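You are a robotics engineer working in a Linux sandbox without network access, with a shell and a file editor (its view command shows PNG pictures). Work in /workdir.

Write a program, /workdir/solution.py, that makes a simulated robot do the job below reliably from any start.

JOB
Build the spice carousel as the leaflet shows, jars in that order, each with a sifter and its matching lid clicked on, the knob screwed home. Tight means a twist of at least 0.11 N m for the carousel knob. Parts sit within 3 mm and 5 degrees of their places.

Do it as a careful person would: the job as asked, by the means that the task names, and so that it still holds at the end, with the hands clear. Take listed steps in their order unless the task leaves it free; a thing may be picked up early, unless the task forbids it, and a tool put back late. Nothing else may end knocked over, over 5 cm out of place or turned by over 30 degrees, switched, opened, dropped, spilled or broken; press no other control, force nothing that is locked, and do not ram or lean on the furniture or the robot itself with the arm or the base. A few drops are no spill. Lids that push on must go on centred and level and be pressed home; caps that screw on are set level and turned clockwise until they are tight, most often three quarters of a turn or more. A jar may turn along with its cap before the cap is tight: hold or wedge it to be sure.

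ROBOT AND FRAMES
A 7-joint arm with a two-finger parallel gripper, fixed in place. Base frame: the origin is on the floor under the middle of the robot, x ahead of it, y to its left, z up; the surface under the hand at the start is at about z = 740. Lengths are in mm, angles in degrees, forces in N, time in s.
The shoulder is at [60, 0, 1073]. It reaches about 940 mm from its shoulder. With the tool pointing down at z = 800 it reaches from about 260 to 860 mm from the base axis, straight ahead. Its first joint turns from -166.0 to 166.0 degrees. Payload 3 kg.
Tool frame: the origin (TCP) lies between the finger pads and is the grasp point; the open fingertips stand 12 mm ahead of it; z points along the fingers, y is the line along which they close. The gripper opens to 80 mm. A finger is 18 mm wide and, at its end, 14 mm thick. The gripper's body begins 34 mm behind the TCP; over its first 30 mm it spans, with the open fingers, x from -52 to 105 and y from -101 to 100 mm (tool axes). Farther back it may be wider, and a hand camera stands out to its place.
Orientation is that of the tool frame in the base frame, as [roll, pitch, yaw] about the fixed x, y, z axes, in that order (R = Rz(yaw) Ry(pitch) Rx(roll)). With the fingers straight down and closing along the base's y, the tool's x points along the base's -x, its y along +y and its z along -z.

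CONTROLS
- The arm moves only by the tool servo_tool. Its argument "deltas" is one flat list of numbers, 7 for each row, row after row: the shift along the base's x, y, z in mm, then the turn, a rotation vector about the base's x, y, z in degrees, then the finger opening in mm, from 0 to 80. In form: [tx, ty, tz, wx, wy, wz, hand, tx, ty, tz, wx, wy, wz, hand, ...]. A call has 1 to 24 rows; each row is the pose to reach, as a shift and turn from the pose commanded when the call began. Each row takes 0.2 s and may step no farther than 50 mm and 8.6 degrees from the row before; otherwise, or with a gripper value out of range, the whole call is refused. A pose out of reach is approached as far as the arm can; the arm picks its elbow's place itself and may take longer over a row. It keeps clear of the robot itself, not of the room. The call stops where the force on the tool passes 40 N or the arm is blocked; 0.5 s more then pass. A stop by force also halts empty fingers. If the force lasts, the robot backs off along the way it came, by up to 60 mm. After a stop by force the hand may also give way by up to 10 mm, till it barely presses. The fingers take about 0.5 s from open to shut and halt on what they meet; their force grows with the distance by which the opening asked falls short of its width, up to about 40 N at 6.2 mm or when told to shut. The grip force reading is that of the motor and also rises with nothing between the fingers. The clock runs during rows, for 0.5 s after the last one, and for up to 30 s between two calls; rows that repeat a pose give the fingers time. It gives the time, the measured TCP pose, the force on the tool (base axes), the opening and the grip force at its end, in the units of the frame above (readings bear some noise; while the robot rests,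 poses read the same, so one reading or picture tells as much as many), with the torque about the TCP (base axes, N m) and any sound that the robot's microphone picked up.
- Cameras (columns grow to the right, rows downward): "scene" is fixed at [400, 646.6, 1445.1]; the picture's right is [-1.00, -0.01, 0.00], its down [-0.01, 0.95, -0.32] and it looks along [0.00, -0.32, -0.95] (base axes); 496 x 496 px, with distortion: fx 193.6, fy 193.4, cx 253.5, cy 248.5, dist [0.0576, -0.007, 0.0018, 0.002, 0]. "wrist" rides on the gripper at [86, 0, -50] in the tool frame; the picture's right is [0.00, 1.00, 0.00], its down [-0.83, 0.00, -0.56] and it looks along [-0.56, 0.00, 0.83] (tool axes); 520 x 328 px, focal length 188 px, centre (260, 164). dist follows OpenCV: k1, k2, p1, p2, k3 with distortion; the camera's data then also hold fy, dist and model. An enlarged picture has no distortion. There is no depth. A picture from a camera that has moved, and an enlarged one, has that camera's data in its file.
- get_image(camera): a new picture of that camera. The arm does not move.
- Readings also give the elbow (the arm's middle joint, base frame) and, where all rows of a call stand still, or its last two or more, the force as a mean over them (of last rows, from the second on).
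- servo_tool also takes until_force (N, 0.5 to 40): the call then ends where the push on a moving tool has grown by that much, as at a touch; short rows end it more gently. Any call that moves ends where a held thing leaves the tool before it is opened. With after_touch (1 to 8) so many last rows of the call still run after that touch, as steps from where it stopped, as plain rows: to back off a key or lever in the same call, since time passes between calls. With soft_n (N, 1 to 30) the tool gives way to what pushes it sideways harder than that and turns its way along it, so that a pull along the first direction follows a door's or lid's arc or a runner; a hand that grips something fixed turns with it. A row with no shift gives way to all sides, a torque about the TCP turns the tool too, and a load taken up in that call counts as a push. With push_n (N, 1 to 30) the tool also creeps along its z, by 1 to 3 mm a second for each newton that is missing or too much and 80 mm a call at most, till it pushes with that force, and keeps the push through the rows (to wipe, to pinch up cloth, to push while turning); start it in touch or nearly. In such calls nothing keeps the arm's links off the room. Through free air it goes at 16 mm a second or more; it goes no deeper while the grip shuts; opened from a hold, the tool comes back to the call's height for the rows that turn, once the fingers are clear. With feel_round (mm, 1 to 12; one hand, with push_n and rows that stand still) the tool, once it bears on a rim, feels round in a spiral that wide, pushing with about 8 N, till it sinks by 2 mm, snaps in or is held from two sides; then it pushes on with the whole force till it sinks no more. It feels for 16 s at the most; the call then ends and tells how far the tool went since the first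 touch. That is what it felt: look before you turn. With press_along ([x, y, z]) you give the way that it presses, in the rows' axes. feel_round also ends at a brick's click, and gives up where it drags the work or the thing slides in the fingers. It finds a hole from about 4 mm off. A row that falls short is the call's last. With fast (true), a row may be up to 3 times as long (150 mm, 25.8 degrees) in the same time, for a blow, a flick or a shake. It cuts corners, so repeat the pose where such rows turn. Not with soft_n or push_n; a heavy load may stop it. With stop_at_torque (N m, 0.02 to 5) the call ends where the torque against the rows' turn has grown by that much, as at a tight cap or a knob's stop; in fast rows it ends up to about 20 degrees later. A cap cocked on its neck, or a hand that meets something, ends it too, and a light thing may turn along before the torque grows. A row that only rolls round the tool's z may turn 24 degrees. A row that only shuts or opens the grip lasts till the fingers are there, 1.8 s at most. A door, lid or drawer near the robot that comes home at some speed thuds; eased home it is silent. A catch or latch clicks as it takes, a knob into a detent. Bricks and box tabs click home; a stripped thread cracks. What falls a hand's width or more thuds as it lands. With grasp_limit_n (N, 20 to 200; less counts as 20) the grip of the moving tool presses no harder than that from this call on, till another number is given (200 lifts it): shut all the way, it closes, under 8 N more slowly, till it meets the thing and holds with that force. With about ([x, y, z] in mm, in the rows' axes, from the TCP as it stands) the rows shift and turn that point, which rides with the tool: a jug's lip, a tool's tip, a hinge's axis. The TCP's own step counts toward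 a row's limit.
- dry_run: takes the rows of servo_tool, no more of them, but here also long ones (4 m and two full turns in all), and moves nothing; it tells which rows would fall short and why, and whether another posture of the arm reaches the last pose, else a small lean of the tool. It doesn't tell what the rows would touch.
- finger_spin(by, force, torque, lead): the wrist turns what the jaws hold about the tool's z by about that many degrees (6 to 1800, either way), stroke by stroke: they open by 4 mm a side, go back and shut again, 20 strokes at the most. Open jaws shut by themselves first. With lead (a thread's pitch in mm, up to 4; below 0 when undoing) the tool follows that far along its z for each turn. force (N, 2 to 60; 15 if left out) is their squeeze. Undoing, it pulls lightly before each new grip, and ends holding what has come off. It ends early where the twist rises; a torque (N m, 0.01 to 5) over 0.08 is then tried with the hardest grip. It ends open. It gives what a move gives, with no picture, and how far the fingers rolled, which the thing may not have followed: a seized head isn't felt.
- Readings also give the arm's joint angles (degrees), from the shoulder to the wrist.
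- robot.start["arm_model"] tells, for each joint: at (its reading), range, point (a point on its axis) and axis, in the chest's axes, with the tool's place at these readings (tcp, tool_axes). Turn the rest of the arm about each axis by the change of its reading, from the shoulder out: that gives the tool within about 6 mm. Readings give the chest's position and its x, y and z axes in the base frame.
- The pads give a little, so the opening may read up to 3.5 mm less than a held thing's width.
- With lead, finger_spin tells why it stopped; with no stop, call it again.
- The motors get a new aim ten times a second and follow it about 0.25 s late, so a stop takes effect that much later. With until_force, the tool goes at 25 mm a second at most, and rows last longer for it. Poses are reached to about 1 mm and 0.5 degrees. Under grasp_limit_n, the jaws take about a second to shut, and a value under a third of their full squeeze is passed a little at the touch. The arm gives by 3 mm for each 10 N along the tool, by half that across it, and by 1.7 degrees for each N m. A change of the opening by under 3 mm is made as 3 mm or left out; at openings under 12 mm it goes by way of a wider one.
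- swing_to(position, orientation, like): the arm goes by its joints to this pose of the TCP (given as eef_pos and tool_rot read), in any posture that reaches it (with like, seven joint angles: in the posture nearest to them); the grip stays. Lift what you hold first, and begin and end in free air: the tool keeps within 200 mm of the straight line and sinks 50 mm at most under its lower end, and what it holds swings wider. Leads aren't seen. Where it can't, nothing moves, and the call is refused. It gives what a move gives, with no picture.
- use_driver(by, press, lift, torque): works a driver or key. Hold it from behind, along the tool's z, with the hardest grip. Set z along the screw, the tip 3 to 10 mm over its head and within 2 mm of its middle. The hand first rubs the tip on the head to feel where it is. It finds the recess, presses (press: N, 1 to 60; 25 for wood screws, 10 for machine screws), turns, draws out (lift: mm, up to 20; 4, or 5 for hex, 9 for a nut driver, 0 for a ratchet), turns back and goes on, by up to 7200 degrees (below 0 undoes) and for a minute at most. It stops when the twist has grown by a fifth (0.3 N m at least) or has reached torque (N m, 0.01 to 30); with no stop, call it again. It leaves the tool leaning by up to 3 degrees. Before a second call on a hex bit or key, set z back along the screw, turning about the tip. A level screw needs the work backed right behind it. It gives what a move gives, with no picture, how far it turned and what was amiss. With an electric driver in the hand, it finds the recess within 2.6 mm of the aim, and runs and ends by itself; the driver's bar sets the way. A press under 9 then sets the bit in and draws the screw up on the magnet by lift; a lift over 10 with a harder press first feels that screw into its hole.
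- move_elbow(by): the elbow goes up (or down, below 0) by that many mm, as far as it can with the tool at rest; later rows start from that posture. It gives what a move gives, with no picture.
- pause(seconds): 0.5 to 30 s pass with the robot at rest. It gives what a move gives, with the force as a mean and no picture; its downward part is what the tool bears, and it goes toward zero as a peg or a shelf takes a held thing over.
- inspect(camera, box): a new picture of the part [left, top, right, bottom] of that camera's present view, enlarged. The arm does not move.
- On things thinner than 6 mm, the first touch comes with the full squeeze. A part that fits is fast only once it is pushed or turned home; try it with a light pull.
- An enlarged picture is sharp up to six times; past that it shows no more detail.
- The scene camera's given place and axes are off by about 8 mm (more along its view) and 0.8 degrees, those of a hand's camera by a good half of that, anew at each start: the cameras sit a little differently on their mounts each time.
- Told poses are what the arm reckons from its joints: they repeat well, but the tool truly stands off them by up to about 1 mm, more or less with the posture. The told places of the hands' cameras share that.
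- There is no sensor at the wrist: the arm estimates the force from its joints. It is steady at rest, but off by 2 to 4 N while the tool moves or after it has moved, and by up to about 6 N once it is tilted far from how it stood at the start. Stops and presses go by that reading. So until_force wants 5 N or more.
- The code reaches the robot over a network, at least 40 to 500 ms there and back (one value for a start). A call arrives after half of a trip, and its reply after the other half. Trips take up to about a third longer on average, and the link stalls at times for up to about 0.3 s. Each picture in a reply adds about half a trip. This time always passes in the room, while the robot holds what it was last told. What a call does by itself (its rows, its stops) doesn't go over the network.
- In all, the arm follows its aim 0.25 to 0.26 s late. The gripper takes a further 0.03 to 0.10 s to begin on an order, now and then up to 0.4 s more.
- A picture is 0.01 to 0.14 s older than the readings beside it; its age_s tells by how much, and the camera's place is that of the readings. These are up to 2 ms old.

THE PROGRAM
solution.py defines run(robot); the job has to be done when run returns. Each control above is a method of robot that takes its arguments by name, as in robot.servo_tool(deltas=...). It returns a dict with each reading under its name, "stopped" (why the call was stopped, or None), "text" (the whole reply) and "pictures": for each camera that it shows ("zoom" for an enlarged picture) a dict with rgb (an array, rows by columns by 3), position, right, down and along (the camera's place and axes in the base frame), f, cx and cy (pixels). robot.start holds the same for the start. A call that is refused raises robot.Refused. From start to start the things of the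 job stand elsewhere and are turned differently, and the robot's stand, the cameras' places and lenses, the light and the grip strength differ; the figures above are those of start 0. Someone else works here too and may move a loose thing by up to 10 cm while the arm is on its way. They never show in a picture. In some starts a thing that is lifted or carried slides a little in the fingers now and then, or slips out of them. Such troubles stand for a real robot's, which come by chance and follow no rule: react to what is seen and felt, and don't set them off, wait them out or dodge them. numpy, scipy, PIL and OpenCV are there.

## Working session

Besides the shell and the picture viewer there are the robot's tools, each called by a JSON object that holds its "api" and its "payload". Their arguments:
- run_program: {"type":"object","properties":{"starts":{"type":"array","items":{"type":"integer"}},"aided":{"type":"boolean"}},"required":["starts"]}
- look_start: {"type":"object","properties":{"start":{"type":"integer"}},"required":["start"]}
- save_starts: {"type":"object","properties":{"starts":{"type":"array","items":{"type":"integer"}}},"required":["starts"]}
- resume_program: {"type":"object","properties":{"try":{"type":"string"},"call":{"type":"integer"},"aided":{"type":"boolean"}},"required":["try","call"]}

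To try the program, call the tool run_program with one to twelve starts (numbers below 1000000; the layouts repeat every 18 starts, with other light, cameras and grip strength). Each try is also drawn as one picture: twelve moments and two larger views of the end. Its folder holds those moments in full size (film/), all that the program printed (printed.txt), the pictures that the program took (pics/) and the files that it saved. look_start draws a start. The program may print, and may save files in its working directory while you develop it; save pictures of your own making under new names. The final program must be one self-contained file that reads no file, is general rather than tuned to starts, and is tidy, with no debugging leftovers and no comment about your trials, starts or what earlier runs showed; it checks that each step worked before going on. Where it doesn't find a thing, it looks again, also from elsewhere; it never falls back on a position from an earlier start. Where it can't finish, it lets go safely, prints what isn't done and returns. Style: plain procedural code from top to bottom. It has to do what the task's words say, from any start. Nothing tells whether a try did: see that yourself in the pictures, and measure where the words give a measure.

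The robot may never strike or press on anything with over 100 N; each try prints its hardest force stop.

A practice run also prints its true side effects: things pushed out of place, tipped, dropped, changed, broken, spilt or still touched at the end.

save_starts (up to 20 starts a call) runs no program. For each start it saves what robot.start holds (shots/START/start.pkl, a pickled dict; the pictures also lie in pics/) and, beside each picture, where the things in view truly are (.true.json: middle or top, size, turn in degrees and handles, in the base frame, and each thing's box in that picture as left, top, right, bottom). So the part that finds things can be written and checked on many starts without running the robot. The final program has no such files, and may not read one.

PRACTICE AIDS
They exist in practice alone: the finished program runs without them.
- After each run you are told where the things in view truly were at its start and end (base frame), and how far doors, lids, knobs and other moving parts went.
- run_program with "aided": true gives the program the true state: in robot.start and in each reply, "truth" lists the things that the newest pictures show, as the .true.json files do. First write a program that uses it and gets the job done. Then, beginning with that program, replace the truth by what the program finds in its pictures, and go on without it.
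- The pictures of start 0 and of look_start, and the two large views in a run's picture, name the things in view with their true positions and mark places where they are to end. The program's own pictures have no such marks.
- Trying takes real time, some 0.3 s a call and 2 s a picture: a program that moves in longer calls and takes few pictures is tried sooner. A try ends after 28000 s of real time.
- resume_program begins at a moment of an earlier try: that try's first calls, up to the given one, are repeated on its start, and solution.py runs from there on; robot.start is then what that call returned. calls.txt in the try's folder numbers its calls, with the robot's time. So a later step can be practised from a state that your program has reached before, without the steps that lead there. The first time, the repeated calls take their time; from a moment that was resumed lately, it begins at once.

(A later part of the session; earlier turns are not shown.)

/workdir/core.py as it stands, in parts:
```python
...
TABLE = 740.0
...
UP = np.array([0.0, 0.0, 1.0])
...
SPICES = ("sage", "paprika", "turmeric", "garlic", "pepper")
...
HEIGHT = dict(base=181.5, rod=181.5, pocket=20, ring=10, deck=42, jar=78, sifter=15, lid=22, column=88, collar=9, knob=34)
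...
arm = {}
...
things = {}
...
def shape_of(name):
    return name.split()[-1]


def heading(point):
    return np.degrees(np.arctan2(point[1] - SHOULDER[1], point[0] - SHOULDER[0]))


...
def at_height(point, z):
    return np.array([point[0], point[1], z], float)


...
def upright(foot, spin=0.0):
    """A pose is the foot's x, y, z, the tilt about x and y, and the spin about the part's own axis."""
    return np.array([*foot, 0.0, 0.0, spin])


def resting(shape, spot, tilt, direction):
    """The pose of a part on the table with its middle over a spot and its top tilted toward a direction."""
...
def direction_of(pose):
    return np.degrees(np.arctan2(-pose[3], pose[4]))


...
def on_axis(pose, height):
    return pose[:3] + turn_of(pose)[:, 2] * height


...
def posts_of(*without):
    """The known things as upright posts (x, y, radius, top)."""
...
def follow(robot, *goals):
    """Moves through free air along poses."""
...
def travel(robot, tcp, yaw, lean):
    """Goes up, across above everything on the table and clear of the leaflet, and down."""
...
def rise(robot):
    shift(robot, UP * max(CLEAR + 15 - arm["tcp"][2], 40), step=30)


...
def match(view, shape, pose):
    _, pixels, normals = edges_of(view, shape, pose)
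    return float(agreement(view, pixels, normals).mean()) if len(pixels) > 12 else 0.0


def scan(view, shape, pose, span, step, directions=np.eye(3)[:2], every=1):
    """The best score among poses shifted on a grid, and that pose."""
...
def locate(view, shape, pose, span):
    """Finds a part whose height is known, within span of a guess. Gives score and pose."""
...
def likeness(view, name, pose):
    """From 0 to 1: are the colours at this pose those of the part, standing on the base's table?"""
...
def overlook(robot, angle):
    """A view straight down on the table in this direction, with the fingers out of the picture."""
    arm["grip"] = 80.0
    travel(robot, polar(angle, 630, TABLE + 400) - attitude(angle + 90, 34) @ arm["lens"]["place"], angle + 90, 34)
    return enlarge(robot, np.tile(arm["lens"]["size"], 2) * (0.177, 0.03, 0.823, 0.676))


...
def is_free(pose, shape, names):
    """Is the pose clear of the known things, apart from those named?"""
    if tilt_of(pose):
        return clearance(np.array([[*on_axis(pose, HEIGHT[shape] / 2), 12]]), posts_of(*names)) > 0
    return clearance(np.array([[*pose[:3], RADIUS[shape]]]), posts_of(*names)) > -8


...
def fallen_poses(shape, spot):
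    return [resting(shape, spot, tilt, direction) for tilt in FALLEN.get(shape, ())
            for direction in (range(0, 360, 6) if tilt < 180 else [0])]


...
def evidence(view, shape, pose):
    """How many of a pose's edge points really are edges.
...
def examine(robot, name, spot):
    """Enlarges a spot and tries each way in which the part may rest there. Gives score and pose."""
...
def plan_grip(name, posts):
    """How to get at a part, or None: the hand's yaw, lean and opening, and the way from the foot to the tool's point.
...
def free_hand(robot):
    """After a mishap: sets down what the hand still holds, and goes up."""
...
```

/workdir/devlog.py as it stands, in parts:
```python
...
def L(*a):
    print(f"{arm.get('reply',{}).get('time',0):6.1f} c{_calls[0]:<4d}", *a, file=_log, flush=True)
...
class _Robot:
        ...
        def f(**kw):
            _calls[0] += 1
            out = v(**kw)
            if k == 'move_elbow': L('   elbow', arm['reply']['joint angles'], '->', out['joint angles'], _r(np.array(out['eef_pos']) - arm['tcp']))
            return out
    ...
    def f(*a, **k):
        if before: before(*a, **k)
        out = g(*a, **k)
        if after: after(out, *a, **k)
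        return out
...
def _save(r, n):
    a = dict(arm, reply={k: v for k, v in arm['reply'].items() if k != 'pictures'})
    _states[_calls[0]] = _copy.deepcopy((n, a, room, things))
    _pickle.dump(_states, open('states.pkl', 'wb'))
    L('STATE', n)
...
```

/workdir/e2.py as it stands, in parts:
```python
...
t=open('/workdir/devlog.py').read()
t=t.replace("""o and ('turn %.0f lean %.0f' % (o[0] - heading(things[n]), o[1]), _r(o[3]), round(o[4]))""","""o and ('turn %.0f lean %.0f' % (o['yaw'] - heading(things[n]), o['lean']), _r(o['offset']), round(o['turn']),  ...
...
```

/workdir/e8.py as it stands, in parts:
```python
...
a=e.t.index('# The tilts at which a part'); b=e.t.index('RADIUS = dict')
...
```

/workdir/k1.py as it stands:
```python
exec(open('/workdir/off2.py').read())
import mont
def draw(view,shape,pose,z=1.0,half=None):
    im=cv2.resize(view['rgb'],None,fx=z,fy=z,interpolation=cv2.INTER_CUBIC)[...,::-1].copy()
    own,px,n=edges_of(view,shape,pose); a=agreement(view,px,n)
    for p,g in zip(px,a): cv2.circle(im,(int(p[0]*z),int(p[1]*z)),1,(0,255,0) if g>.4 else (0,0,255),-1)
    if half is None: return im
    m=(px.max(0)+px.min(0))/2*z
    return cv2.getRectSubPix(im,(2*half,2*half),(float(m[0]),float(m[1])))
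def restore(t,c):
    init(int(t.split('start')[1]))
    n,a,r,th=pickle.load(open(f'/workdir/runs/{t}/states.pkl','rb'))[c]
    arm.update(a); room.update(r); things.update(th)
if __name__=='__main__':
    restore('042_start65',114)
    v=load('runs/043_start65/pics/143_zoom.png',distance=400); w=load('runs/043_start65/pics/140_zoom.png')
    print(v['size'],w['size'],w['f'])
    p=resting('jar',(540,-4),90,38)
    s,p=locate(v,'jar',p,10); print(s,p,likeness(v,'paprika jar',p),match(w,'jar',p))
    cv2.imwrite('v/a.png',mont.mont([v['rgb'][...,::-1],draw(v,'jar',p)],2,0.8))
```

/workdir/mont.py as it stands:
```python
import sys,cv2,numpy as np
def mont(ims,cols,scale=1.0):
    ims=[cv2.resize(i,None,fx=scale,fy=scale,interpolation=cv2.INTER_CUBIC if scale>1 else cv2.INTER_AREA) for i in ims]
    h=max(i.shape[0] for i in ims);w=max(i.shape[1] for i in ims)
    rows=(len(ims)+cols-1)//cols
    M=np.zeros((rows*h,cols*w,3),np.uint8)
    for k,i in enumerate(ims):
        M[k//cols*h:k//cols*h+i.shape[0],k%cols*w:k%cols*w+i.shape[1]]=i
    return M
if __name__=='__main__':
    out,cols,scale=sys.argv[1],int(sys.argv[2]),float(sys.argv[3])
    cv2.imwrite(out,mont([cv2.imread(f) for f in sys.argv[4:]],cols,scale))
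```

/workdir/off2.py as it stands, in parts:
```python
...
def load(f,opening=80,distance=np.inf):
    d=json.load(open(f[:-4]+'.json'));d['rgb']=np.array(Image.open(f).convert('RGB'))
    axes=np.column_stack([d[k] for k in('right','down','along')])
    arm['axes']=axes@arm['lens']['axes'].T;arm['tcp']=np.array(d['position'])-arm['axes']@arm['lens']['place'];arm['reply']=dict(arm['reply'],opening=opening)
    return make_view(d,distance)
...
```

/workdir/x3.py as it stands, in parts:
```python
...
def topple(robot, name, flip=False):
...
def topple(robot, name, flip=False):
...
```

View /workdir/v/a.png

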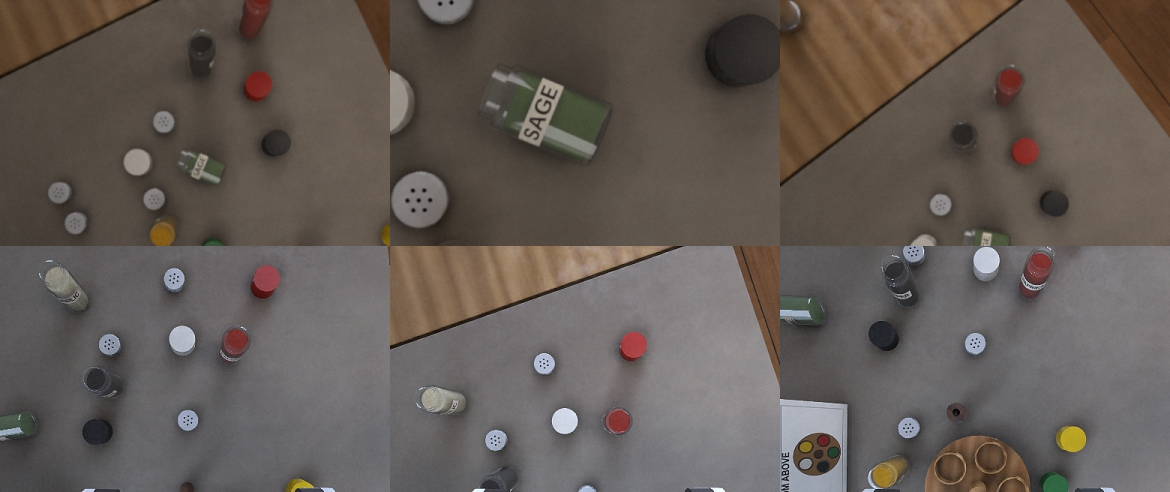

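```bash
cd /workdir && cat off2.py; cat > m1.py <<'E'
exec(open('/workdir/k1.py').read().split("if __name__")[0])
restore('050_start66',84)
z=load('runs/050_start66/pics/123_zoom.png',distance=400)
look=lambda *a:z
name='sage jar';shape='jar';spot=np.array([597,-270,762.])
rough=[scan(z,shape,g,14,.7,every=2) for g in fallen_poses(shape,spot)]
for s,p in sorted(rough,key=lambda f:-f[0])[:6]:
    s2,q=locate(z,shape,p,3); print('%.2f %.2f like %.2f ev %.0f'%(s,s2,likeness(z,name,q),evidence(z,shape,q)),q.round(0),on_axis(q,39).round(0),round(direction_of(q)))
s,q=examine(None,name,spot); print(s,q)
ims=[draw(z,shape,q,1.5,170)]
spot=np.array([612,-287,762.])
s,q=examine(None,name,spot); print(s,q,match(z,shape,q),likeness(z,name,q),is_free(q,shape,[name]))
ims.append(draw(z,shape,q,1.5,170))
cv2.imwrite('v/a.png',mont.mont(ims,2,1))
print({k:v[:2].round() for k,v in things.items()})
E
OMP_NUM_THREADS=1 python m1.py
```

```text
import pickle,json,glob,re,time,sys
from PIL import Image
exec(open('/workdir/core.py').read())
class R: pass
def init(k=1):
    r=R();r.start=pickle.load(open(f'/workdir/shots/{k%18}/start.pkl','rb'));begin(r)
def load(f,opening=80,distance=np.inf):
    d=json.load(open(f[:-4]+'.json'));d['rgb']=np.array(Image.open(f).convert('RGB'))
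    axes=np.column_stack([d[k] for k in('right','down','along')])
    arm['axes']=axes@arm['lens']['axes'].T;arm['tcp']=np.array(d['position'])-arm['axes']@arm['lens']['place'];arm['reply']=dict(arm['reply'],opening=opening)
    return make_view(d,distance)
def truth(k):
    T={}
    for f in glob.glob(f'/workdir/shots/{k%18}/pics/*.true.json'):
        d=json.load(open(f));d=d if isinstance(d,list) else d.get('things',d)
        for t in d: T[tuple(t['centre'])]=t['name']
    return T
0.29 0.26 like 0.91 ev 15 [ 595. -271.  818.    0.  180.    0.] [ 595. -271.  779.] 0
0.26 0.22 like 0.93 ev 27 [ 579. -249.  762.   66.   60.    0.] [ 605. -278.  763.] -48
0.26 0.30 like 0.20 ev 34 [ 565. -313.  762.  -61.   69.    0.] [ 594. -287.  761.] 41
0.24 0.27 like 0.29 ev 35 [ 559. -309.  762.  -54.   70.    0.] [ 590. -285.  763.] 38
0.24 0.24 like 0.94 ev 22 [ 622. -297.  762.  -67.  -61.    0.] [ 596. -268.  761.] 132
0.24 0.19 like 0.33 ev 21 [ 556. -302.  762.  -44.   78.    0.] [ 589. -283.  762.] 30
0.07607188373184538 [ 559.44258264 -309.18671325  762.          -54.23773384   70.31783251
    0.        ]
0.07261012240393032 [ 563.1388214  -302.01347299  762.          -54.50004439   71.92487262
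    0.        ] 0.20716555633518347 0.35049321754264395 True
{'base': array([714.,  31.]), 'deck': array([714.,  31.]), 'garlic lid': array([ 699., -333.]), 'sage sifter': array([ 633., -291.]), 'paprika sifter': array([ 722., -141.]), 'turmeric sifter': array([ 639., -385.]), 'paprika lid': array([ 463., -371.]), 'garlic sifter': array([ 858., -291.]), 'pepper sifter': array([ 861., -353.]), 'collar': array([468., 521.]), 'ring': array([714.,  31.]), 'pepper lid': array([ 477., -267.]), 'sage lid': array([ 658., -140.]), 'column': array([830., 229.]), 'paprika jar': array([ 428., -473.]), 'turmeric jar': array([ 714., -214.]), 'knob': array([713., 455.]), 'pepper jar': array([ 536., -447.]), 'turmeric lid': array([365., -30.]), 'sage jar': array([ 555., -236.]), 'garlic jar': array([519., -58.])}
```

View /workdir/v/a.png

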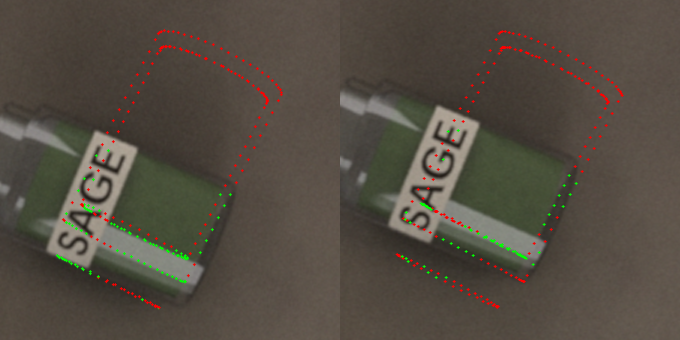

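```bash
cd /workdir && cat > m1.py <<'E'
exec(open('/workdir/k1.py').read().split("if __name__")[0])
restore('050_start66',84)
z=load('runs/050_start66/pics/123_zoom.png',distance=400)
name='sage jar';shape='jar'
ims=[]
for d in (-48,):
    p=resting('jar',(613,-287),90,d)
    for q in (p,locate(z,shape,p,3)[1],locate(z,shape,p,8)[1]):
        print('%.2f like %.2f ev %.0f'%(match(z,shape,q),likeness(z,name,q),evidence(z,shape,q)),on_axis(q,39).round(0),round(direction_of(q)))
        ims.append(draw(z,shape,q,2,190))
print(z['f'],z['grain'])
cv2.imwrite('v/a.png',mont.mont(ims,3,1))
E
OMP_NUM_THREADS=1 python m1.py
```

```text
0.22 like 0.96 ev 29 [ 613. -287.  762.] -48
0.26 like 0.98 ev 29 [ 613. -286.  761.] -49
0.26 like 0.98 ev 29 [ 613. -286.  761.] -49
778.4 0.045568421119392064
```

View /workdir/v/a.png

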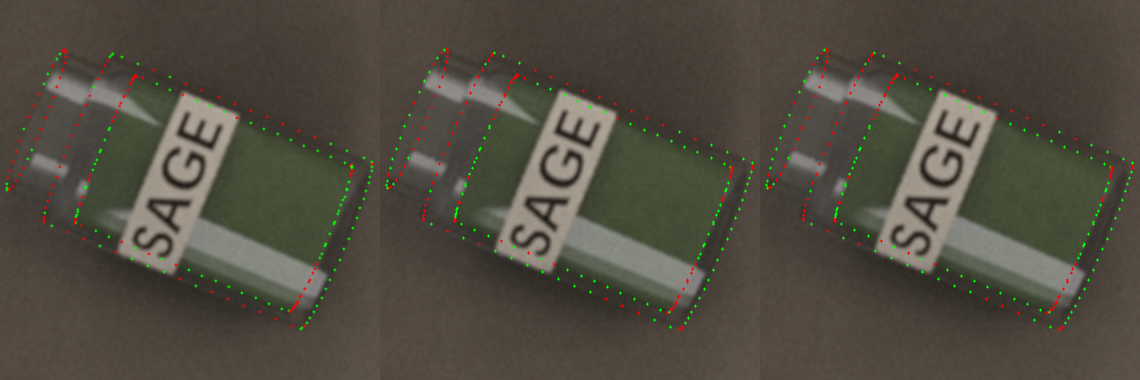

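```bash
cd /workdir && cat x3.py; echo ------; cat x4.py; echo -----; cat mkresume.py; ls runs | tail -30; ls runs/*/laid.pkl; grep -n "sage lid\|lid" runs/042_start58/log.txt | tail -5
```

```text
_pg = plan_grip
_laid = {}
def topple(robot, name, flip=False):
    global plan_grip
    shape = shape_of(name)
    def fake(n, posts):
        if n != name: return _pg(n, posts)
        off = UP * (44 if shape in ('jar', 'column') else hold_height(shape, 55) if shape != 'sifter' else 16.3)
        for lean in (55, -35):
            gap, yaw = choose_yaw(things[n][:3] + off, lean, spread(shape), posts)
            if gap > 2: return dict(yaw=yaw, lean=lean, opening=spread(shape), offset=off, turn=90 * np.sign(lean), tilt=-90 * np.sign(lean))
    if not fake(name, posts_of(name)):
        L('SKIP', name); return
    plan_grip = fake
    pick(robot, name)
    plan_grip = _pg
    foot = arm['load']['foot']
    _sg = globals()['let_go']
    def lg(robot, shape):
        p = resting(shape, arm['tcp'], arm['load']['tilt'], arm['yaw']); p[:2] = (arm['tcp'] + arm['axes'] @ foot)[:2]
        things[name] = p
        _sg(robot, shape)
    globals()['let_go'] = lg
    set_down(robot)
    if flip:
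        p = things[name]; d = np.degrees(np.arctan2(-p[3], p[4]))
        tcp = on_axis(p, HEIGHT[shape] - 16.5)
        for lean, turn, only in ((55, 90, d + 180), (-35, -90, d)):
            gap, yaw = choose_yaw(tcp, lean, spread(shape), posts_of(name), only=only)
            if gap > 2: break
        if gap <= 2:
            globals()['let_go'] = _sg; _laid[name] = things[name].copy(); L('LAID only', name); return
        arm['grip'] = spread(shape)
        travel(robot, tcp + UP * 50, yaw, lean)
        shift(robot, tcp - arm['tcp'], step=4, until_force=9)
        set_grip(robot, 0)
        L('flip grip', arm['reply']['opening'])
        arm['load'] = dict(name=name, foot=(p[:3] - arm['tcp']) @ arm['axes'] * (1, 0, 1), spin=0, lean=lean - turn, tilt=180)
        shift(robot, UP * 20, step=10)
        def lg2(robot, shape):
            things[name] = resting(shape, arm['tcp'], 180, 0)
            _sg(robot, shape)
        globals()['let_go'] = lg2
        set_down(robot)
    globals()['let_go'] = _sg
    _laid[name] = things[name].copy()
    L('LAID', name, _r(things[name]))
def shoot(robot):
    out = []
    for name, p in _laid.items():
        for turn in (-7, 4):
            wide = overlook(robot, heading(p) + turn)
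            shape = shape_of(name)
            z = look(robot, shape, upright(at_height(on_axis(p, HEIGHT[shape] / 2), TABLE)), 45 if shape in ('jar', 'column') else 25)
            out.append((name, p, *[{k: v for k, v in w.items() if k not in ('smooth', 'field')} for w in (wide, z)]))
    _pickle.dump(out, open('laid.pkl', 'wb'))
def mount(robot, name):
    if name != 'ring': return
    for n, flip in _TODO:
        try:
            topple(robot, n, flip); _save(robot, 'laid')
        except Trouble as t:
            L('FAILED', n, t); free_hand(robot)
    shoot(robot)
    _save(robot, 'laid')
def topple(robot, name, flip=False):
    global plan_grip
    shape = shape_of(name)
    def fake(n, posts):
        if n != name: return _pg(n, posts)
        off = UP * (39 if shape == 'jar' else 16.3)
        gap, yaw = choose_yaw(things[n][:3] + off, 55, spread(shape), posts)
        if gap > 2: return dict(yaw=yaw, lean=55, opening=spread(shape), offset=off, turn=0, tilt=0)
    if not fake(name, posts_of(name)):
        L('SKIP', name); return
    plan_grip = fake
    pick(robot, name)
    plan_grip = _pg
    posts = posts_of(name)
    spots = [polar(heading(things['base']) + t, r, TABLE) for t in range(-50, 51, 3) for r in range(480, 741, 20)]
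    spots = [s for s in spots if cv2.pointPolygonTest(room["table"], (s[0], s[1]), False) > 0]
    for spot in sorted(spots, key=lambda s: -min(90, clearance(np.array([[*s, 0]]), posts))):
        gap, yaw = choose_yaw(spot + UP * 75, -62, 70, posts)
        if gap > 5: break
    travel(robot, spot + UP * 75, yaw, -62)
    set_grip(robot, 70); arm['load'] = None; rise(robot)
    things[name] = upright(spot)
    try: find_again(robot, name)
    except Trouble: things[name] = upright(spot)
    _laid[name] = things[name].copy()
    L('LAID', name, _r(things[name]))
_TODO=[('garlic lid',0),('pepper lid',0),('sage sifter',0),('knob',0),('turmeric lid',0),('garlic sifter',0),('sage lid',0),('pepper sifter',0)]
------

def mount(robot, name):
    if name != 'ring': return
    for n in _TODO:
        _save(robot, 'fix ' + n)
        try:
            find_again(robot, n)
            if tilt_of(things[n]):
                fetch(robot, n)
                set_down(robot)
            L('FIXED', n)
        except Trouble as t:
            L('FAILED', n, t); free_hand(robot)
    _save(robot, 'fixed')
-----
"""mkresume.py TRY CALL [extra.py]: builds solution.py that restores the state saved at CALL."""
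import sys,pickle,base64
t,c=sys.argv[1],int(sys.argv[2])
S=pickle.load(open(f'/workdir/runs/{t}/states.pkl','rb'))
assert c in S, {k:v[0] for k,v in S.items()}
b=base64.b64encode(pickle.dumps(S[c])).decode()
out=open('/workdir/core.py').read()+open('/workdir/devlog.py').read()+f'''
import base64 as _b64
def begin(robot):
    n, a, r, t = _pickle.loads(_b64.b64decode("{b}"))
    arm.update(a); room.update(r); things.update(t); _calls[0] = {c}
def survey(robot): pass
_mount = mount
def mount(robot, name):
    if name not in room['mounted'] and len(room['mounted']) < _UNTIL: _mount(robot, name)
_UNTIL = 99
'''
if len(sys.argv)>3: out+=open(sys.argv[3]).read()
open('/workdir/solution.py','w').write(out)
print('resume',t,c,S[c][0])
042_start55
042_start56
042_start57
042_start58
042_start59
042_start60
042_start61
042_start62
042_start63
042_start64
042_start65
043_start65
044_start60
045_start55
046_start59
047_start59
048_start59
049_start55
050_start66
050_start67
050_start68
050_start69
050_start70
050_start71
050_start72
050_start73
050_start74
050_start75
050_start76
050_start77
runs/045_start55/laid.pkl
runs/046_start59/laid.pkl
220: 716.9 c420  pick paprika lid [881.0, 476.0, 740.0] r949 None
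221: 716.9 c420  pick paprika lid [881.0, 476.0, 740.0] r949 None
222: 716.9 c420  pick paprika lid [881.0, 476.0, 740.0] r949 None
223: 716.9 c420  TROUBLE <run_path>.Trouble: the hand can't get at the paprika lid ['mount', 'put_on', 'fetch', 'pick', 'make_room'] [333.0, 569.2, 1049.6] 80.0
226: 751.0 c425  TROUBLE <run_path>.Trouble: the paprika lid can't be mounted ['run', 'mount'] [332.9, 569.5, 1049.4] 80.0
```

```bash
cd /workdir && python - <<'E'
s=open('x3.py').read()
s=s[:s.index('def shoot')]
s+='''
def _strip(w): return {k: v for k, v in w.items() if k not in ('smooth', 'field')}
def _truth(r): return [t for t in r.get('truth', []) if 'jar' in t['name'] or 'column' in t['name']]
_out = []
def shoot(robot, name):
    p, shape = things[name], shape_of(name)
    rec = dict(name=name, pose=p.copy(), things=_copy.deepcopy(things), views=[])
    for turn in (-7, 4):
        wide = overlook(robot, heading(p) + turn)
        z = look(robot, shape, upright(at_height(on_axis(p, HEIGHT[shape] / 2), TABLE)), 45)
        rec['views'] += [('wide', _strip(wide)), ('zoom', _strip(z))]
    rec['truth'] = _truth(robot.get_image(camera='wrist'))
    plan = plan_grip(name, posts_of(name))
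    if plan:
        yaw, lean, opening, offset = (plan[key] for key in ("yaw", "lean", "opening", "offset"))
        travel(robot, p[:3] + offset + UP * 85, yaw, lean)
        rec['views'].append(('near', _strip(look(robot, shape, p, 22))))
        arm['grip'] = opening
        follow(robot, (at_height(p[:3] + offset, TABLE + 44 + 24), yaw, lean))
        rec['views'].append(('close', _strip(look(robot, shape, p, 8))))
        rise(robot)
    _out.append(rec)
    _pickle.dump(_out, open('jars.pkl', 'wb'))
def mount(robot, name):
    if name != 'ring': return
    _save(robot, 'before')
    for spice in SPICES:
        n = spice + ' jar'
        try:
            topple(robot, n)
            if n in _laid: shoot(robot, n)
        except Trouble as t:
            globals().update(plan_grip=_pg, let_go=_lg)
            L('FAILED', n, t); free_hand(robot)
    _save(robot, 'laid')
_lg = let_go
'''
open('x5.py','w').write(s)
E
cat core.py devlog.py x5.py > solution.py && python -c "import ast;ast.parse(open('solution.py').read());print('ok')"
```

```text
ok
```

{"api": "run_program", "payload": {"starts": [66,76,63,67,68,69,70,71,72,73], "aided": true}}

```text
start 66: the program ran to its end; ended at 348 s after 182 calls; force stops 0; side effects: none; picture: runs/051_start66/film.png
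truly, at the start (base frame, mm): carousel base middle [715.0, 30.0, 831.0], turned -164.0 degrees; glide ring middle [565.0, 467.0, 745.0], turned 166.0 degrees; carousel deck middle [565.0, 259.0, 761.0], turned -79.0 degrees; carousel column middle [830.0, 228.0, 784.0], turned -7.0 degrees; brass carousel collar middle [470.0, 521.0, 744.0], turned -127.0 degrees; sage spice jar middle [555.0, -236.0, 779.0], turned -125.0 degrees; spice sifter middle [634.0, -292.0, 747.0], turned 82.0 degrees; paprika spice jar middle [428.0, -472.0, 779.0], turned 14.0 degrees; spice sifter middle [722.0, -141.0, 747.0], turned -167.0 degrees; turmeric spice jar middle [714.0, -215.0, 779.0], turned 59.0 degrees; spice sifter middle [860.0, -353.0, 747.0], turned 25.0 degrees; garlic spice jar middle [519.0, -58.0, 779.0], turned -130.0 degrees; spice sifter middle [638.0, -386.0, 747.0], turned -80.0 degrees; pepper spice jar middle [536.0, -449.0, 779.0], turned -102.0 degrees; spice sifter middle [857.0, -292.0, 747.0], turned -172.0 degrees; carousel knob middle [713.0, 455.0, 757.0], turned -129.0 degrees
truly, at the end (base frame, mm): carousel base middle [715.0, 30.0, 831.0], turned -164.0 degrees; glide ring middle [565.0, 467.0, 745.0], turned 166.0 degrees; carousel deck middle [565.0, 259.0, 761.0], turned -79.0 degrees; carousel column middle [830.0, 228.0, 784.0], turned -7.0 degrees; brass carousel collar middle [470.0, 521.0, 744.0], turned -127.0 degrees; sage spice jar middle [558.0, -168.0, 762.0], turned -4.0 degrees; spice sifter middle [634.0, -292.0, 747.0], turned 82.0 degrees; paprika spice jar middle [428.0, -478.0, 762.0], turned 30.0 degrees; spice sifter middle [722.0, -141.0, 747.0], turned -167.0 degrees; turmeric spice jar middle [539.0, 71.0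, 762.0], turned 62.0 degrees; spice sifter middle [860.0, -353.0, 747.0], turned 25.0 degrees; garlic spice jar middle [541.0, -31.0, 762.0], turned 161.0 degrees; spice sifter middle [638.0, -386.0, 747.0], turned -80.0 degrees; pepper spice jar middle [529.0, -448.0, 762.0], turned 54.0 degrees; spice sifter middle [857.0, -292.0, 747.0], turned -172.0 degrees; carousel knob middle [713.0, 455.0, 757.0], turned -129.0 degrees
The carousel is built.

start 76: the program ran to its end; ended at 323 s after 196 calls; force stops 0; side effects: none; picture: runs/051_start76/film.png
truly, at the start (base frame, mm): carousel base middle [376.0, 557.0, 831.0], turned -43.0 degrees; glide ring middle [46.0, 738.0, 745.0], turned -141.0 degrees; carousel deck middle [246.0, 739.0, 761.0], turned -43.0 degrees; carousel column middle [492.0, 500.0, 784.0], turned 49.0 degrees; brass carousel collar middle [80.0, 554.0, 744.0], turned 63.0 degrees; sage spice jar middle [755.0, 547.0, 779.0], turned -148.0 degrees; spice sifter middle [173.0, 588.0, 747.0], turned 66.0 degrees; paprika spice jar middle [585.0, 257.0, 779.0], turned -148.0 degrees; spice sifter middle [569.0, 398.0, 747.0], turned -177.0 degrees; turmeric spice jar middle [491.0, 648.0, 779.0], turned -120.0 degrees; spice sifter middle [759.0, 379.0, 747.0], turned -178.0 degrees; garlic spice jar middle [858.0, 351.0, 779.0], turned -128.0 degrees; spice sifter middle [740.0, 219.0, 747.0], turned -179.0 degrees; pepper spice jar middle [714.0, 434.0, 779.0], turned -151.0 degrees; spice sifter middle [531.0, 585.0, 747.0], turned 114.0 degrees; carousel knob middle [419.0, 722.0, 757.0], turned 175.0 degrees
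truly, at the end (base frame, mm): carousel base middle [376.0, 557.0, 831.0], turned -43.0 degrees; glide ring middle [46.0, 738.0, 745.0], turned -141.0 degrees; carousel deck middle [246.0, 739.0, 761.0], turned -43.0 degrees; carousel column middle [492.0, 500.0, 784.0], turned 49.0 degrees; brass carousel collar middle [80.0, 554.0, 744.0], turned 63.0 degrees; sage spice jar middle [758.0, 548.0, 779.0], turned -148.0 degrees; spice sifter middle [173.0, 588.0, 747.0], turned 66.0 degrees; paprika spice jar middle [518.0, 257.0, 762.0], turned 157.0 degrees; spice sifter middle [569.0, 398.0, 747.0], turned -177.0 degrees; turmeric spice jar middle [443.0, 381.0, 762.0], turned -106.0 degrees; spice sifter middle [759.0, 379.0, 747.0], turned -178.0 degrees; garlic spice jar middle [862.0, 355.0, 762.0], turned 121.0 degrees; spice sifter middle [740.0, 219.0, 747.0], turned -179.0 degrees; pepper spice jar middle [680.0, 410.0, 762.0], turned -116.0 degrees; spice sifter middle [531.0, 585.0, 747.0], turned 114.0 degrees; carousel knob middle [419.0, 722.0, 757.0], turned 175.0 degrees
The carousel is built.

start 63: the program ran to its end; ended at 462 s after 106 calls; force stops 0; side effects: none; picture: runs/051_start63/film.png
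truly, at the start (base frame, mm): carousel base middle [621.0, 23.0, 831.0], turned 99.0 degrees; glide ring middle [413.0, 192.0, 745.0], turned -118.0 degrees; carousel deck middle [678.0, 313.0, 761.0], turned 20.0 degrees; carousel column middle [527.0, 219.0, 784.0], turned 159.0 degrees; brass carousel collar middle [504.0, 409.0, 744.0], turned -13.0 degrees; sage spice jar middle [903.0, -319.0, 779.0], turned 107.0 degrees; spice sifter middle [743.0, -221.0, 747.0], turned 71.0 degrees; paprika spice jar middle [740.0, -455.0, 779.0], turned -42.0 degrees; spice sifter middle [765.0, -32.0, 747.0], turned 16.0 degrees; turmeric spice jar middle [824.0, -286.0, 779.0], turned 71.0 degrees; spice sifter middle [450.0, -247.0, 747.0], turned 126.0 degrees; garlic spice jar middle [770.0, -100.0, 779.0], turned -67.0 degrees; spice sifter middle [591.0, -450.0, 747.0], turned 16.0 degrees; pepper spice jar middle [650.0, -122.0, 779.0], turned 70.0 degrees; spice sifter middle [406.0, -379.0, 747.0], turned 3.0 degrees; carousel knob middle [762.0, 61.0, 757.0], turned 121.0 degrees
truly, at the end (base frame, mm): carousel base middle [621.0, 23.0, 831.0], turned 99.0 degrees; glide ring middle [413.0, 192.0, 745.0], turned -118.0 degrees; carousel deck middle [678.0, 313.0, 761.0], turned 20.0 degrees; carousel column middle [527.0, 219.0, 784.0], turned 159.0 degrees; brass carousel collar middle [504.0, 409.0, 744.0], turned -13.0 degrees; sage spice jar middle [903.0, -319.0, 779.0], turned 107.0 degrees; spice sifter middle [743.0, -221.0, 747.0], turned 71.0 degrees; paprika spice jar middle [740.0, -455.0, 779.0], turned -42.0 degrees; spice sifter middle [765.0, -32.0, 747.0], turned 16.0 degrees; turmeric spice jar middle [824.0, -286.0, 779.0], turned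 71.0 degrees; spice sifter middle [450.0, -247.0, 747.0], turned 126.0 degrees; garlic spice jar middle [770.0, -100.0, 779.0], turned -67.0 degrees; spice sifter middle [591.0, -450.0, 747.0], turned 16.0 degrees; pepper spice jar middle [650.0, -122.0, 779.0], turned 70.0 degrees; spice sifter middle [406.0, -379.0, 747.0], turned 3.0 degrees; carousel knob middle [762.0, 61.0, 757.0], turned 121.0 degrees
Stopped: not found: sage jar. Not done: ring, deck, sage jar, paprika jar, turmeric jar, garlic jar, pepper jar, sage sifter, paprika sifter, turmeric sifter, garlic sifter, pepper sifter, sage lid, paprika lid, turmeric lid, garlic lid, pepper lid, column, collar, knob.

start 67: the program ran to its end; ended at 328 s after 185 calls; force stops 0; side effects: none; picture: runs/051_start67/film.png
truly, at the start (base frame, mm): carousel base middle [594.0, 81.0, 831.0], turned -89.0 degrees; glide ring middle [571.0, 454.0, 745.0], turned 81.0 degrees; carousel deck middle [569.0, 290.0, 761.0], turned 3.0 degrees; carousel column middle [823.0, 116.0, 784.0], turned 104.0 degrees; brass carousel collar middle [690.0, 490.0, 744.0], turned 128.0 degrees; sage spice jar middle [808.0, -393.0, 779.0], turned -94.0 degrees; spice sifter middle [614.0, -252.0, 747.0], turned 35.0 degrees; paprika spice jar middle [695.0, -427.0, 779.0], turned -11.0 degrees; spice sifter middle [904.0, -214.0, 747.0], turned -8.0 degrees; turmeric spice jar middle [840.0, -220.0, 779.0], turned -19.0 degrees; spice sifter middle [674.0, -47.0, 747.0], turned 53.0 degrees; garlic spice jar middle [770.0, -39.0, 779.0], turned -23.0 degrees; spice sifter middle [794.0, -139.0, 747.0], turned -75.0 degrees; pepper spice jar middle [596.0, -160.0, 779.0], turned -114.0 degrees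; spice sifter middle [483.0, -230.0, 747.0], turned -178.0 degrees; carousel knob middle [750.0, 268.0, 757.0], turned 155.0 degrees
truly, at the end (base frame, mm): carousel base middle [594.0, 81.0, 831.0], turned -89.0 degrees; glide ring middle [571.0, 454.0, 745.0], turned 81.0 degrees; carousel deck middle [569.0, 290.0, 761.0], turned 3.0 degrees; carousel column middle [823.0, 116.0, 784.0], turned 104.0 degrees; brass carousel collar middle [690.0, 490.0, 744.0], turned 128.0 degrees; sage spice jar middle [807.0, -399.0, 762.0], turned 10.0 degrees; spice sifter middle [614.0, -252.0, 747.0], turned 35.0 degrees; paprika spice jar middle [700.0, -429.0, 762.0], turned 94.0 degrees; spice sifter middle [904.0, -214.0, 747.0], turned -8.0 degrees; turmeric spice jar middle [750.0, -279.0, 762.0], turned 0.0 degrees; spice sifter middle [674.0, -47.0, 747.0], turned 53.0 degrees; garlic spice jar middle [757.0, 40.0, 762.0], turned -154.0 degrees; spice sifter middle [794.0, -139.0, 747.0], turned -75.0 degrees; pepper spice jar middle [598.0, -130.0, 762.0], turned -148.0 degrees; spice sifter middle [483.0, -230.0, 747.0], turned -178.0 degrees; carousel knob middle [750.0, 268.0, 757.0], turned 155.0 degrees
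The carousel is built.

start 68: the program ran to its end; ended at 295 s after 188 calls; force stops 0; side effects: none; picture: runs/051_start68/film.png
truly, at the start (base frame, mm): carousel base middle [661.0, -22.0, 831.0], turned 3.0 degrees; glide ring middle [760.0, 241.0, 745.0], turned 88.0 degrees; carousel deck middle [501.0, 245.0, 761.0], turned -25.0 degrees; carousel column middle [801.0, -197.0, 784.0], turned 152.0 degrees; brass carousel collar middle [668.0, 478.0, 744.0], turned -24.0 degrees; sage spice jar middle [530.0, -235.0, 779.0], turned 168.0 degrees; spice sifter middle [505.0, -60.0, 747.0], turned 93.0 degrees; paprika spice jar middle [586.0, -497.0, 779.0], turned -124.0 degrees; spice sifter middle [616.0, -248.0, 747.0], turned 102.0 degrees; turmeric spice jar middle [643.0, -174.0, 779.0], turned -171.0 degrees; spice sifter middle [503.0, -153.0, 747.0], turned 163.0 degrees; garlic spice jar middle [642.0, -394.0, 779.0], turned -170.0 degrees; spice sifter middle [471.0, -363.0, 747.0], turned 170.0 degrees; pepper spice jar middle [690.0, -558.0, 779.0], turned 82.0 degrees; spice sifter middle [733.0, -215.0, 747.0], turned 56.0 degrees; carousel knob middle [856.0, 386.0, 757.0], turned 60.0 degrees
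truly, at the end (base frame, mm): carousel base middle [616.0, 5.0, 831.0], turned 0.0 degrees; glide ring middle [760.0, 241.0, 745.0], turned 88.0 degrees; carousel deck middle [501.0, 245.0, 761.0], turned -25.0 degrees; carousel column middle [801.0, -197.0, 784.0], turned 152.0 degrees; brass carousel collar middle [668.0, 478.0, 744.0], turned -24.0 degrees; sage spice jar middle [517.0, -252.0, 762.0], turned -60.0 degrees; spice sifter middle [505.0, -60.0, 747.0], turned 93.0 degrees; paprika spice jar middle [545.0, -512.0, 762.0], turned -17.0 degrees; spice sifter middle [616.0, -248.0, 747.0], turned 102.0 degrees; turmeric spice jar middle [680.0, 329.0, 762.0], turned -137.0 degrees; spice sifter middle [503.0, -153.0, 747.0], turned 163.0 degrees; garlic spice jar middle [680.0, -367.0, 762.0], turned 171.0 degrees; spice sifter middle [471.0, -363.0, 747.0], turned 170.0 degrees; pepper spice jar middle [694.0, -564.0, 762.0], turned -147.0 degrees; spice sifter middle [733.0, -215.0, 747.0], turned 56.0 degrees; carousel knob middle [856.0, 386.0, 757.0], turned 60.0 degrees
The carousel is built.

start 69: the program ran to its end; ended at 358 s after 186 calls; force stops 0; side effects: none; picture: runs/051_start69/film.png
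truly, at the start (base frame, mm): carousel base middle [641.0, -55.0, 831.0], turned 81.0 degrees; glide ring middle [511.0, 108.0, 745.0], turned 66.0 degrees; carousel deck middle [475.0, 333.0, 761.0], turned 107.0 degrees; carousel column middle [637.0, 294.0, 784.0], turned 53.0 degrees; brass carousel collar middle [389.0, -73.0, 744.0], turned 23.0 degrees; sage spice jar middle [707.0, -493.0, 779.0], turned 64.0 degrees; spice sifter middle [514.0, -343.0, 747.0], turned -130.0 degrees; paprika spice jar middle [740.0, -280.0, 779.0], turned 158.0 degrees; spice sifter middle [817.0, -67.0, 747.0], turned 6.0 degrees; turmeric spice jar middle [801.0, -359.0, 779.0], turned 8.0 degrees; spice sifter middle [684.0, -191.0, 747.0], turned -161.0 degrees; garlic spice jar middle [662.0, -598.0, 779.0], turned 129.0 degrees; spice sifter middle [709.0, -416.0, 747.0], turned -147.0 degrees; pepper spice jar middle [790.0, -149.0, 779.0], turned -154.0 degrees; spice sifter middle [599.0, -306.0, 747.0], turned 106.0 degrees; carousel knob middle [867.0, 195.0, 757.0], turned -27.0 degrees
truly, at the end (base frame, mm): carousel base middle [641.0, -55.0, 831.0], turned 81.0 degrees; glide ring middle [511.0, 108.0, 745.0], turned 66.0 degrees; carousel deck middle [475.0, 333.0, 761.0], turned 107.0 degrees; carousel column middle [637.0, 294.0, 784.0], turned 53.0 degrees; brass carousel collar middle [389.0, -73.0, 744.0], turned 23.0 degrees; sage spice jar middle [731.0, 131.0, 762.0], turned -65.0 degrees; spice sifter middle [514.0, -343.0, 747.0], turned -130.0 degrees; paprika spice jar middle [714.0, -307.0, 762.0], turned 133.0 degrees; spice sifter middle [817.0, -67.0, 747.0], turned 6.0 degrees; turmeric spice jar middle [612.0, 194.0, 762.0],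 turned -86.0 degrees; spice sifter middle [684.0, -191.0, 747.0], turned -161.0 degrees; garlic spice jar middle [665.0, -593.0, 762.0], turned 98.0 degrees; spice sifter middle [709.0, -416.0, 747.0], turned -147.0 degrees; pepper spice jar middle [777.0, -180.0, 762.0], turned -52.0 degrees; spice sifter middle [599.0, -306.0, 747.0], turned 106.0 degrees; carousel knob middle [867.0, 195.0, 757.0], turned -27.0 degrees
The carousel is built.

start 70: the program ran to its end; ended at 354 s after 183 calls; force stops 0; side effects: none; picture: runs/051_start70/film.png
truly, at the start (base frame, mm): carousel base middle [530.0, 68.0, 831.0], turned 177.0 degrees; glide ring middle [627.0, 522.0, 745.0], turned 107.0 degrees; carousel deck middle [500.0, 311.0, 761.0], turned 29.0 degrees; carousel column middle [699.0, 288.0, 784.0], turned 11.0 degrees; brass carousel collar middle [817.0, 384.0, 744.0], turned -146.0 degrees; sage spice jar middle [682.0, 3.0, 779.0], turned 146.0 degrees; spice sifter middle [789.0, 72.0, 747.0], turned 99.0 degrees; paprika spice jar middle [672.0, -166.0, 779.0], turned 123.0 degrees; spice sifter middle [710.0, -418.0, 747.0], turned 19.0 degrees; turmeric spice jar middle [777.0, -152.0, 779.0], turned 57.0 degrees; spice sifter middle [357.0, -361.0, 747.0], turned -140.0 degrees; garlic spice jar middle [805.0, -265.0, 779.0], turned -175.0 degrees; spice sifter middle [836.0, -410.0, 747.0], turned 110.0 degrees; pepper spice jar middle [560.0, -296.0, 779.0], turned 52.0 degrees; spice sifter middle [640.0, -369.0, 747.0], turned 72.0 degrees; carousel knob middle [755.0, 251.0, 757.0], turned -79.0 degrees
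truly, at the end (base frame, mm): carousel base middle [530.0, 68.0, 831.0], turned 177.0 degrees; carousel deck middle [500.0, 311.0, 761.0], turned 29.0 degrees; spice sifter middle [789.0, 72.0, 747.0], turned 99.0 degrees; paprika spice jar middle [626.0, -185.0, 762.0], turned 72.0 degrees; spice sifter middle [710.0, -418.0, 747.0], turned 19.0 degrees; turmeric spice jar middle [748.0, -103.0, 762.0], turned -8.0 degrees; spice sifter middle [357.0, -361.0, 747.0], turned -140.0 degrees; garlic spice jar middle [803.0, -270.0, 762.0], turned -4.0 degrees; spice sifter middle [836.0, -410.0, 747.0], turned 110.0 degrees; pepper spice jar middle [515.0, -336.0, 762.0], turned 76.0 degrees; spice sifter middle [640.0, -369.0, 747.0], turned 72.0 degrees; green spice lid middle [531.0, -81.0, 751.0], turned 86.0 degrees; red spice lid middle [622.0, -74.0, 751.0], turned -25.0 degrees; yellow spice lid middle [465.0, -185.0, 751.0], turned -155.0 degrees; white spice lid middle [671.0, -287.0, 751.0], turned -65.0 degrees; black spice lid middle [792.0, 0.0, 751.0], turned -94.0 degrees
The carousel is built.

start 71: the program ran to its end; ended at 297 s after 196 calls; force stops 0; side effects: none; picture: runs/051_start71/film.png
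truly, at the start (base frame, mm): carousel base middle [656.0, -40.0, 831.0], turned -93.0 degrees; glide ring middle [400.0, 457.0, 745.0], turned -93.0 degrees; carousel deck middle [621.0, 170.0, 761.0], turned 12.0 degrees; carousel column middle [724.0, -220.0, 784.0], turned 115.0 degrees; brass carousel collar middle [479.0, 236.0, 744.0], turned 163.0 degrees; sage spice jar middle [663.0, -574.0, 779.0], turned 118.0 degrees; spice sifter middle [512.0, -10.0, 747.0], turned 84.0 degrees; paprika spice jar middle [651.0, -232.0, 779.0], turned 102.0 degrees; spice sifter middle [755.0, -453.0, 747.0], turned 122.0 degrees; turmeric spice jar middle [819.0, 112.0, 779.0], turned -5.0 degrees; spice sifter middle [524.0, -392.0, 747.0], turned -70.0 degrees; garlic spice jar middle [815.0, -311.0, 779.0], turned -4.0 degrees; spice sifter middle [568.0, -223.0, 747.0], turned 160.0 degrees; pepper spice jar middle [790.0, -124.0, 779.0], turned 60.0 degrees; spice sifter middle [500.0, -490.0, 747.0], turned -157.0 degrees; carousel knob middle [808.0, 310.0, 757.0], turned 74.0 degrees
truly, at the end (base frame, mm): carousel base middle [656.0, -40.0, 831.0], turned -93.0 degrees; glide ring middle [400.0, 457.0, 745.0], turned -93.0 degrees; carousel deck middle [621.0, 170.0, 761.0], turned 12.0 degrees; carousel column middle [724.0, -220.0, 784.0], turned 115.0 degrees; brass carousel collar middle [479.0, 236.0, 744.0], turned 163.0 degrees; sage spice jar middle [374.0, -348.0, 762.0], turned -159.0 degrees; spice sifter middle [512.0, -10.0, 747.0], turned 84.0 degrees; paprika spice jar middle [587.0, 371.0, 762.0], turned -122.0 degrees; spice sifter middle [755.0, -453.0, 747.0], turned 122.0 degrees; turmeric spice jar middle [790.0, 142.0, 762.0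], turned -146.0 degrees; spice sifter middle [524.0, -392.0, 747.0], turned -70.0 degrees; garlic spice jar middle [815.0, -311.0, 779.0], turned -3.0 degrees; spice sifter middle [568.0, -223.0, 747.0], turned 160.0 degrees; pepper spice jar middle [719.0, -340.0, 762.0], turned -35.0 degrees; spice sifter middle [500.0, -490.0, 747.0], turned -157.0 degrees; carousel knob middle [808.0, 310.0, 757.0], turned 74.0 degrees
The carousel is built.

start 72: the program ran to its end; ended at 208 s after 125 calls; force stops 0; side effects: none; picture: runs/051_start72/film.png
truly, at the start (base frame, mm): carousel base middle [500.0, 355.0, 831.0], turned 36.0 degrees; glide ring middle [307.0, 391.0, 745.0], turned -50.0 degrees; carousel deck middle [391.0, 589.0, 761.0], turned -43.0 degrees; carousel column middle [297.0, 768.0, 784.0], turned -13.0 degrees; brass carousel collar middle [562.0, 535.0, 744.0], turned -89.0 degrees; sage spice jar middle [844.0, 376.0, 779.0], turned -81.0 degrees; spice sifter middle [525.0, 162.0, 747.0], turned -35.0 degrees; paprika spice jar middle [595.0, 107.0, 779.0], turned 67.0 degrees; spice sifter middle [686.0, 184.0, 747.0], turned -45.0 degrees; turmeric spice jar middle [896.0, 270.0, 779.0], turned -179.0 degrees; spice sifter middle [685.0, 57.0, 747.0], turned 150.0 degrees; garlic spice jar middle [804.0, 217.0, 779.0], turned 73.0 degrees; spice sifter middle [757.0, -142.0, 747.0], turned -86.0 degrees; pepper spice jar middle [717.0, 356.0, 779.0], turned 141.0 degrees; spice sifter middle [915.0, 70.0, 747.0], turned -150.0 degrees; carousel knob middle [198.0, 757.0, 757.0], turned 74.0 degrees
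truly, at the end (base frame, mm): carousel base middle [500.0, 355.0, 831.0], turned 36.0 degrees; glide ring middle [307.0, 391.0, 745.0], turned -50.0 degrees; carousel deck middle [391.0, 589.0, 761.0], turned -43.0 degrees; carousel column middle [297.0, 768.0, 784.0], turned -13.0 degrees; brass carousel collar middle [562.0, 535.0, 744.0], turned -89.0 degrees; sage spice jar middle [844.0, 376.0, 779.0], turned -81.0 degrees; spice sifter middle [525.0, 162.0, 747.0], turned -35.0 degrees; paprika spice jar middle [611.0, 115.0, 762.0], turned 131.0 degrees; spice sifter middle [686.0, 184.0, 747.0], turned -45.0 degrees; turmeric spice jar middle [896.0, 270.0, 779.0], turned -179.0 degrees; spice sifter middle [685.0, 57.0, 747.0], turned 150.0 degrees; garlic spice jar middle [699.0, -59.0, 762.0], turned 55.0 degrees; spice sifter middle [757.0, -142.0, 747.0], turned -86.0 degrees; pepper spice jar middle [719.0, 361.0, 762.0], turned -2.0 degrees; spice sifter middle [915.0, 70.0, 747.0], turned -150.0 degrees; carousel knob middle [198.0, 757.0, 757.0], turned 74.0 degrees
The carousel is built.

start 73: the program ran to its end; ended at 230 s after 129 calls; force stops 0; side effects: none; picture: runs/051_start73/film.png
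truly, at the start (base frame, mm): carousel base middle [641.0, -21.0, 831.0], turned -87.0 degrees; glide ring middle [697.0, 147.0, 745.0], turned 165.0 degrees; carousel deck middle [530.0, 218.0, 761.0], turned -18.0 degrees; carousel column middle [796.0, 85.0, 784.0], turned 112.0 degrees; brass carousel collar middle [550.0, 453.0, 744.0], turned -1.0 degrees; sage spice jar middle [630.0, -309.0, 779.0], turned 13.0 degrees; spice sifter middle [709.0, -310.0, 747.0], turned -7.0 degrees; paprika spice jar middle [739.0, -582.0, 779.0], turned 133.0 degrees; spice sifter middle [785.0, -58.0, 747.0], turned 18.0 degrees; turmeric spice jar middle [764.0, -233.0, 779.0], turned 7.0 degrees; spice sifter middle [575.0, -396.0, 747.0], turned 51.0 degrees; garlic spice jar middle [681.0, -235.0, 779.0], turned 121.0 degrees; spice sifter middle [393.0, -56.0, 747.0], turned -99.0 degrees; pepper spice jar middle [787.0, -152.0, 779.0], turned -134.0 degrees; spice sifter middle [467.0, -422.0, 747.0], turned -107.0 degrees; carousel knob middle [791.0, 248.0, 757.0], turned 156.0 degrees
truly, at the end (base frame, mm): carousel base middle [641.0, -21.0, 831.0], turned -87.0 degrees; glide ring middle [697.0, 147.0, 745.0], turned 165.0 degrees; carousel deck middle [530.0, 218.0, 761.0], turned -18.0 degrees; carousel column middle [796.0, 85.0, 784.0], turned 112.0 degrees; brass carousel collar middle [550.0, 453.0, 744.0], turned -1.0 degrees; sage spice jar middle [518.0, -159.0, 762.0], turned 131.0 degrees; spice sifter middle [709.0, -310.0, 747.0], turned -7.0 degrees; paprika spice jar middle [442.0, -290.0, 762.0], turned -15.0 degrees; spice sifter middle [785.0, -58.0, 747.0], turned 18.0 degrees; turmeric spice jar middle [764.0, -233.0, 779.0],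 turned 7.0 degrees; spice sifter middle [575.0, -396.0, 747.0], turned 51.0 degrees; garlic spice jar middle [655.0, -192.0, 762.0], turned -78.0 degrees; spice sifter middle [393.0, -56.0, 747.0], turned -99.0 degrees; pepper spice jar middle [787.0, -152.0, 779.0], turned -134.0 degrees; spice sifter middle [467.0, -422.0, 747.0], turned -107.0 degrees; carousel knob middle [791.0, 248.0, 757.0], turned 156.0 degrees
The carousel is built.
```

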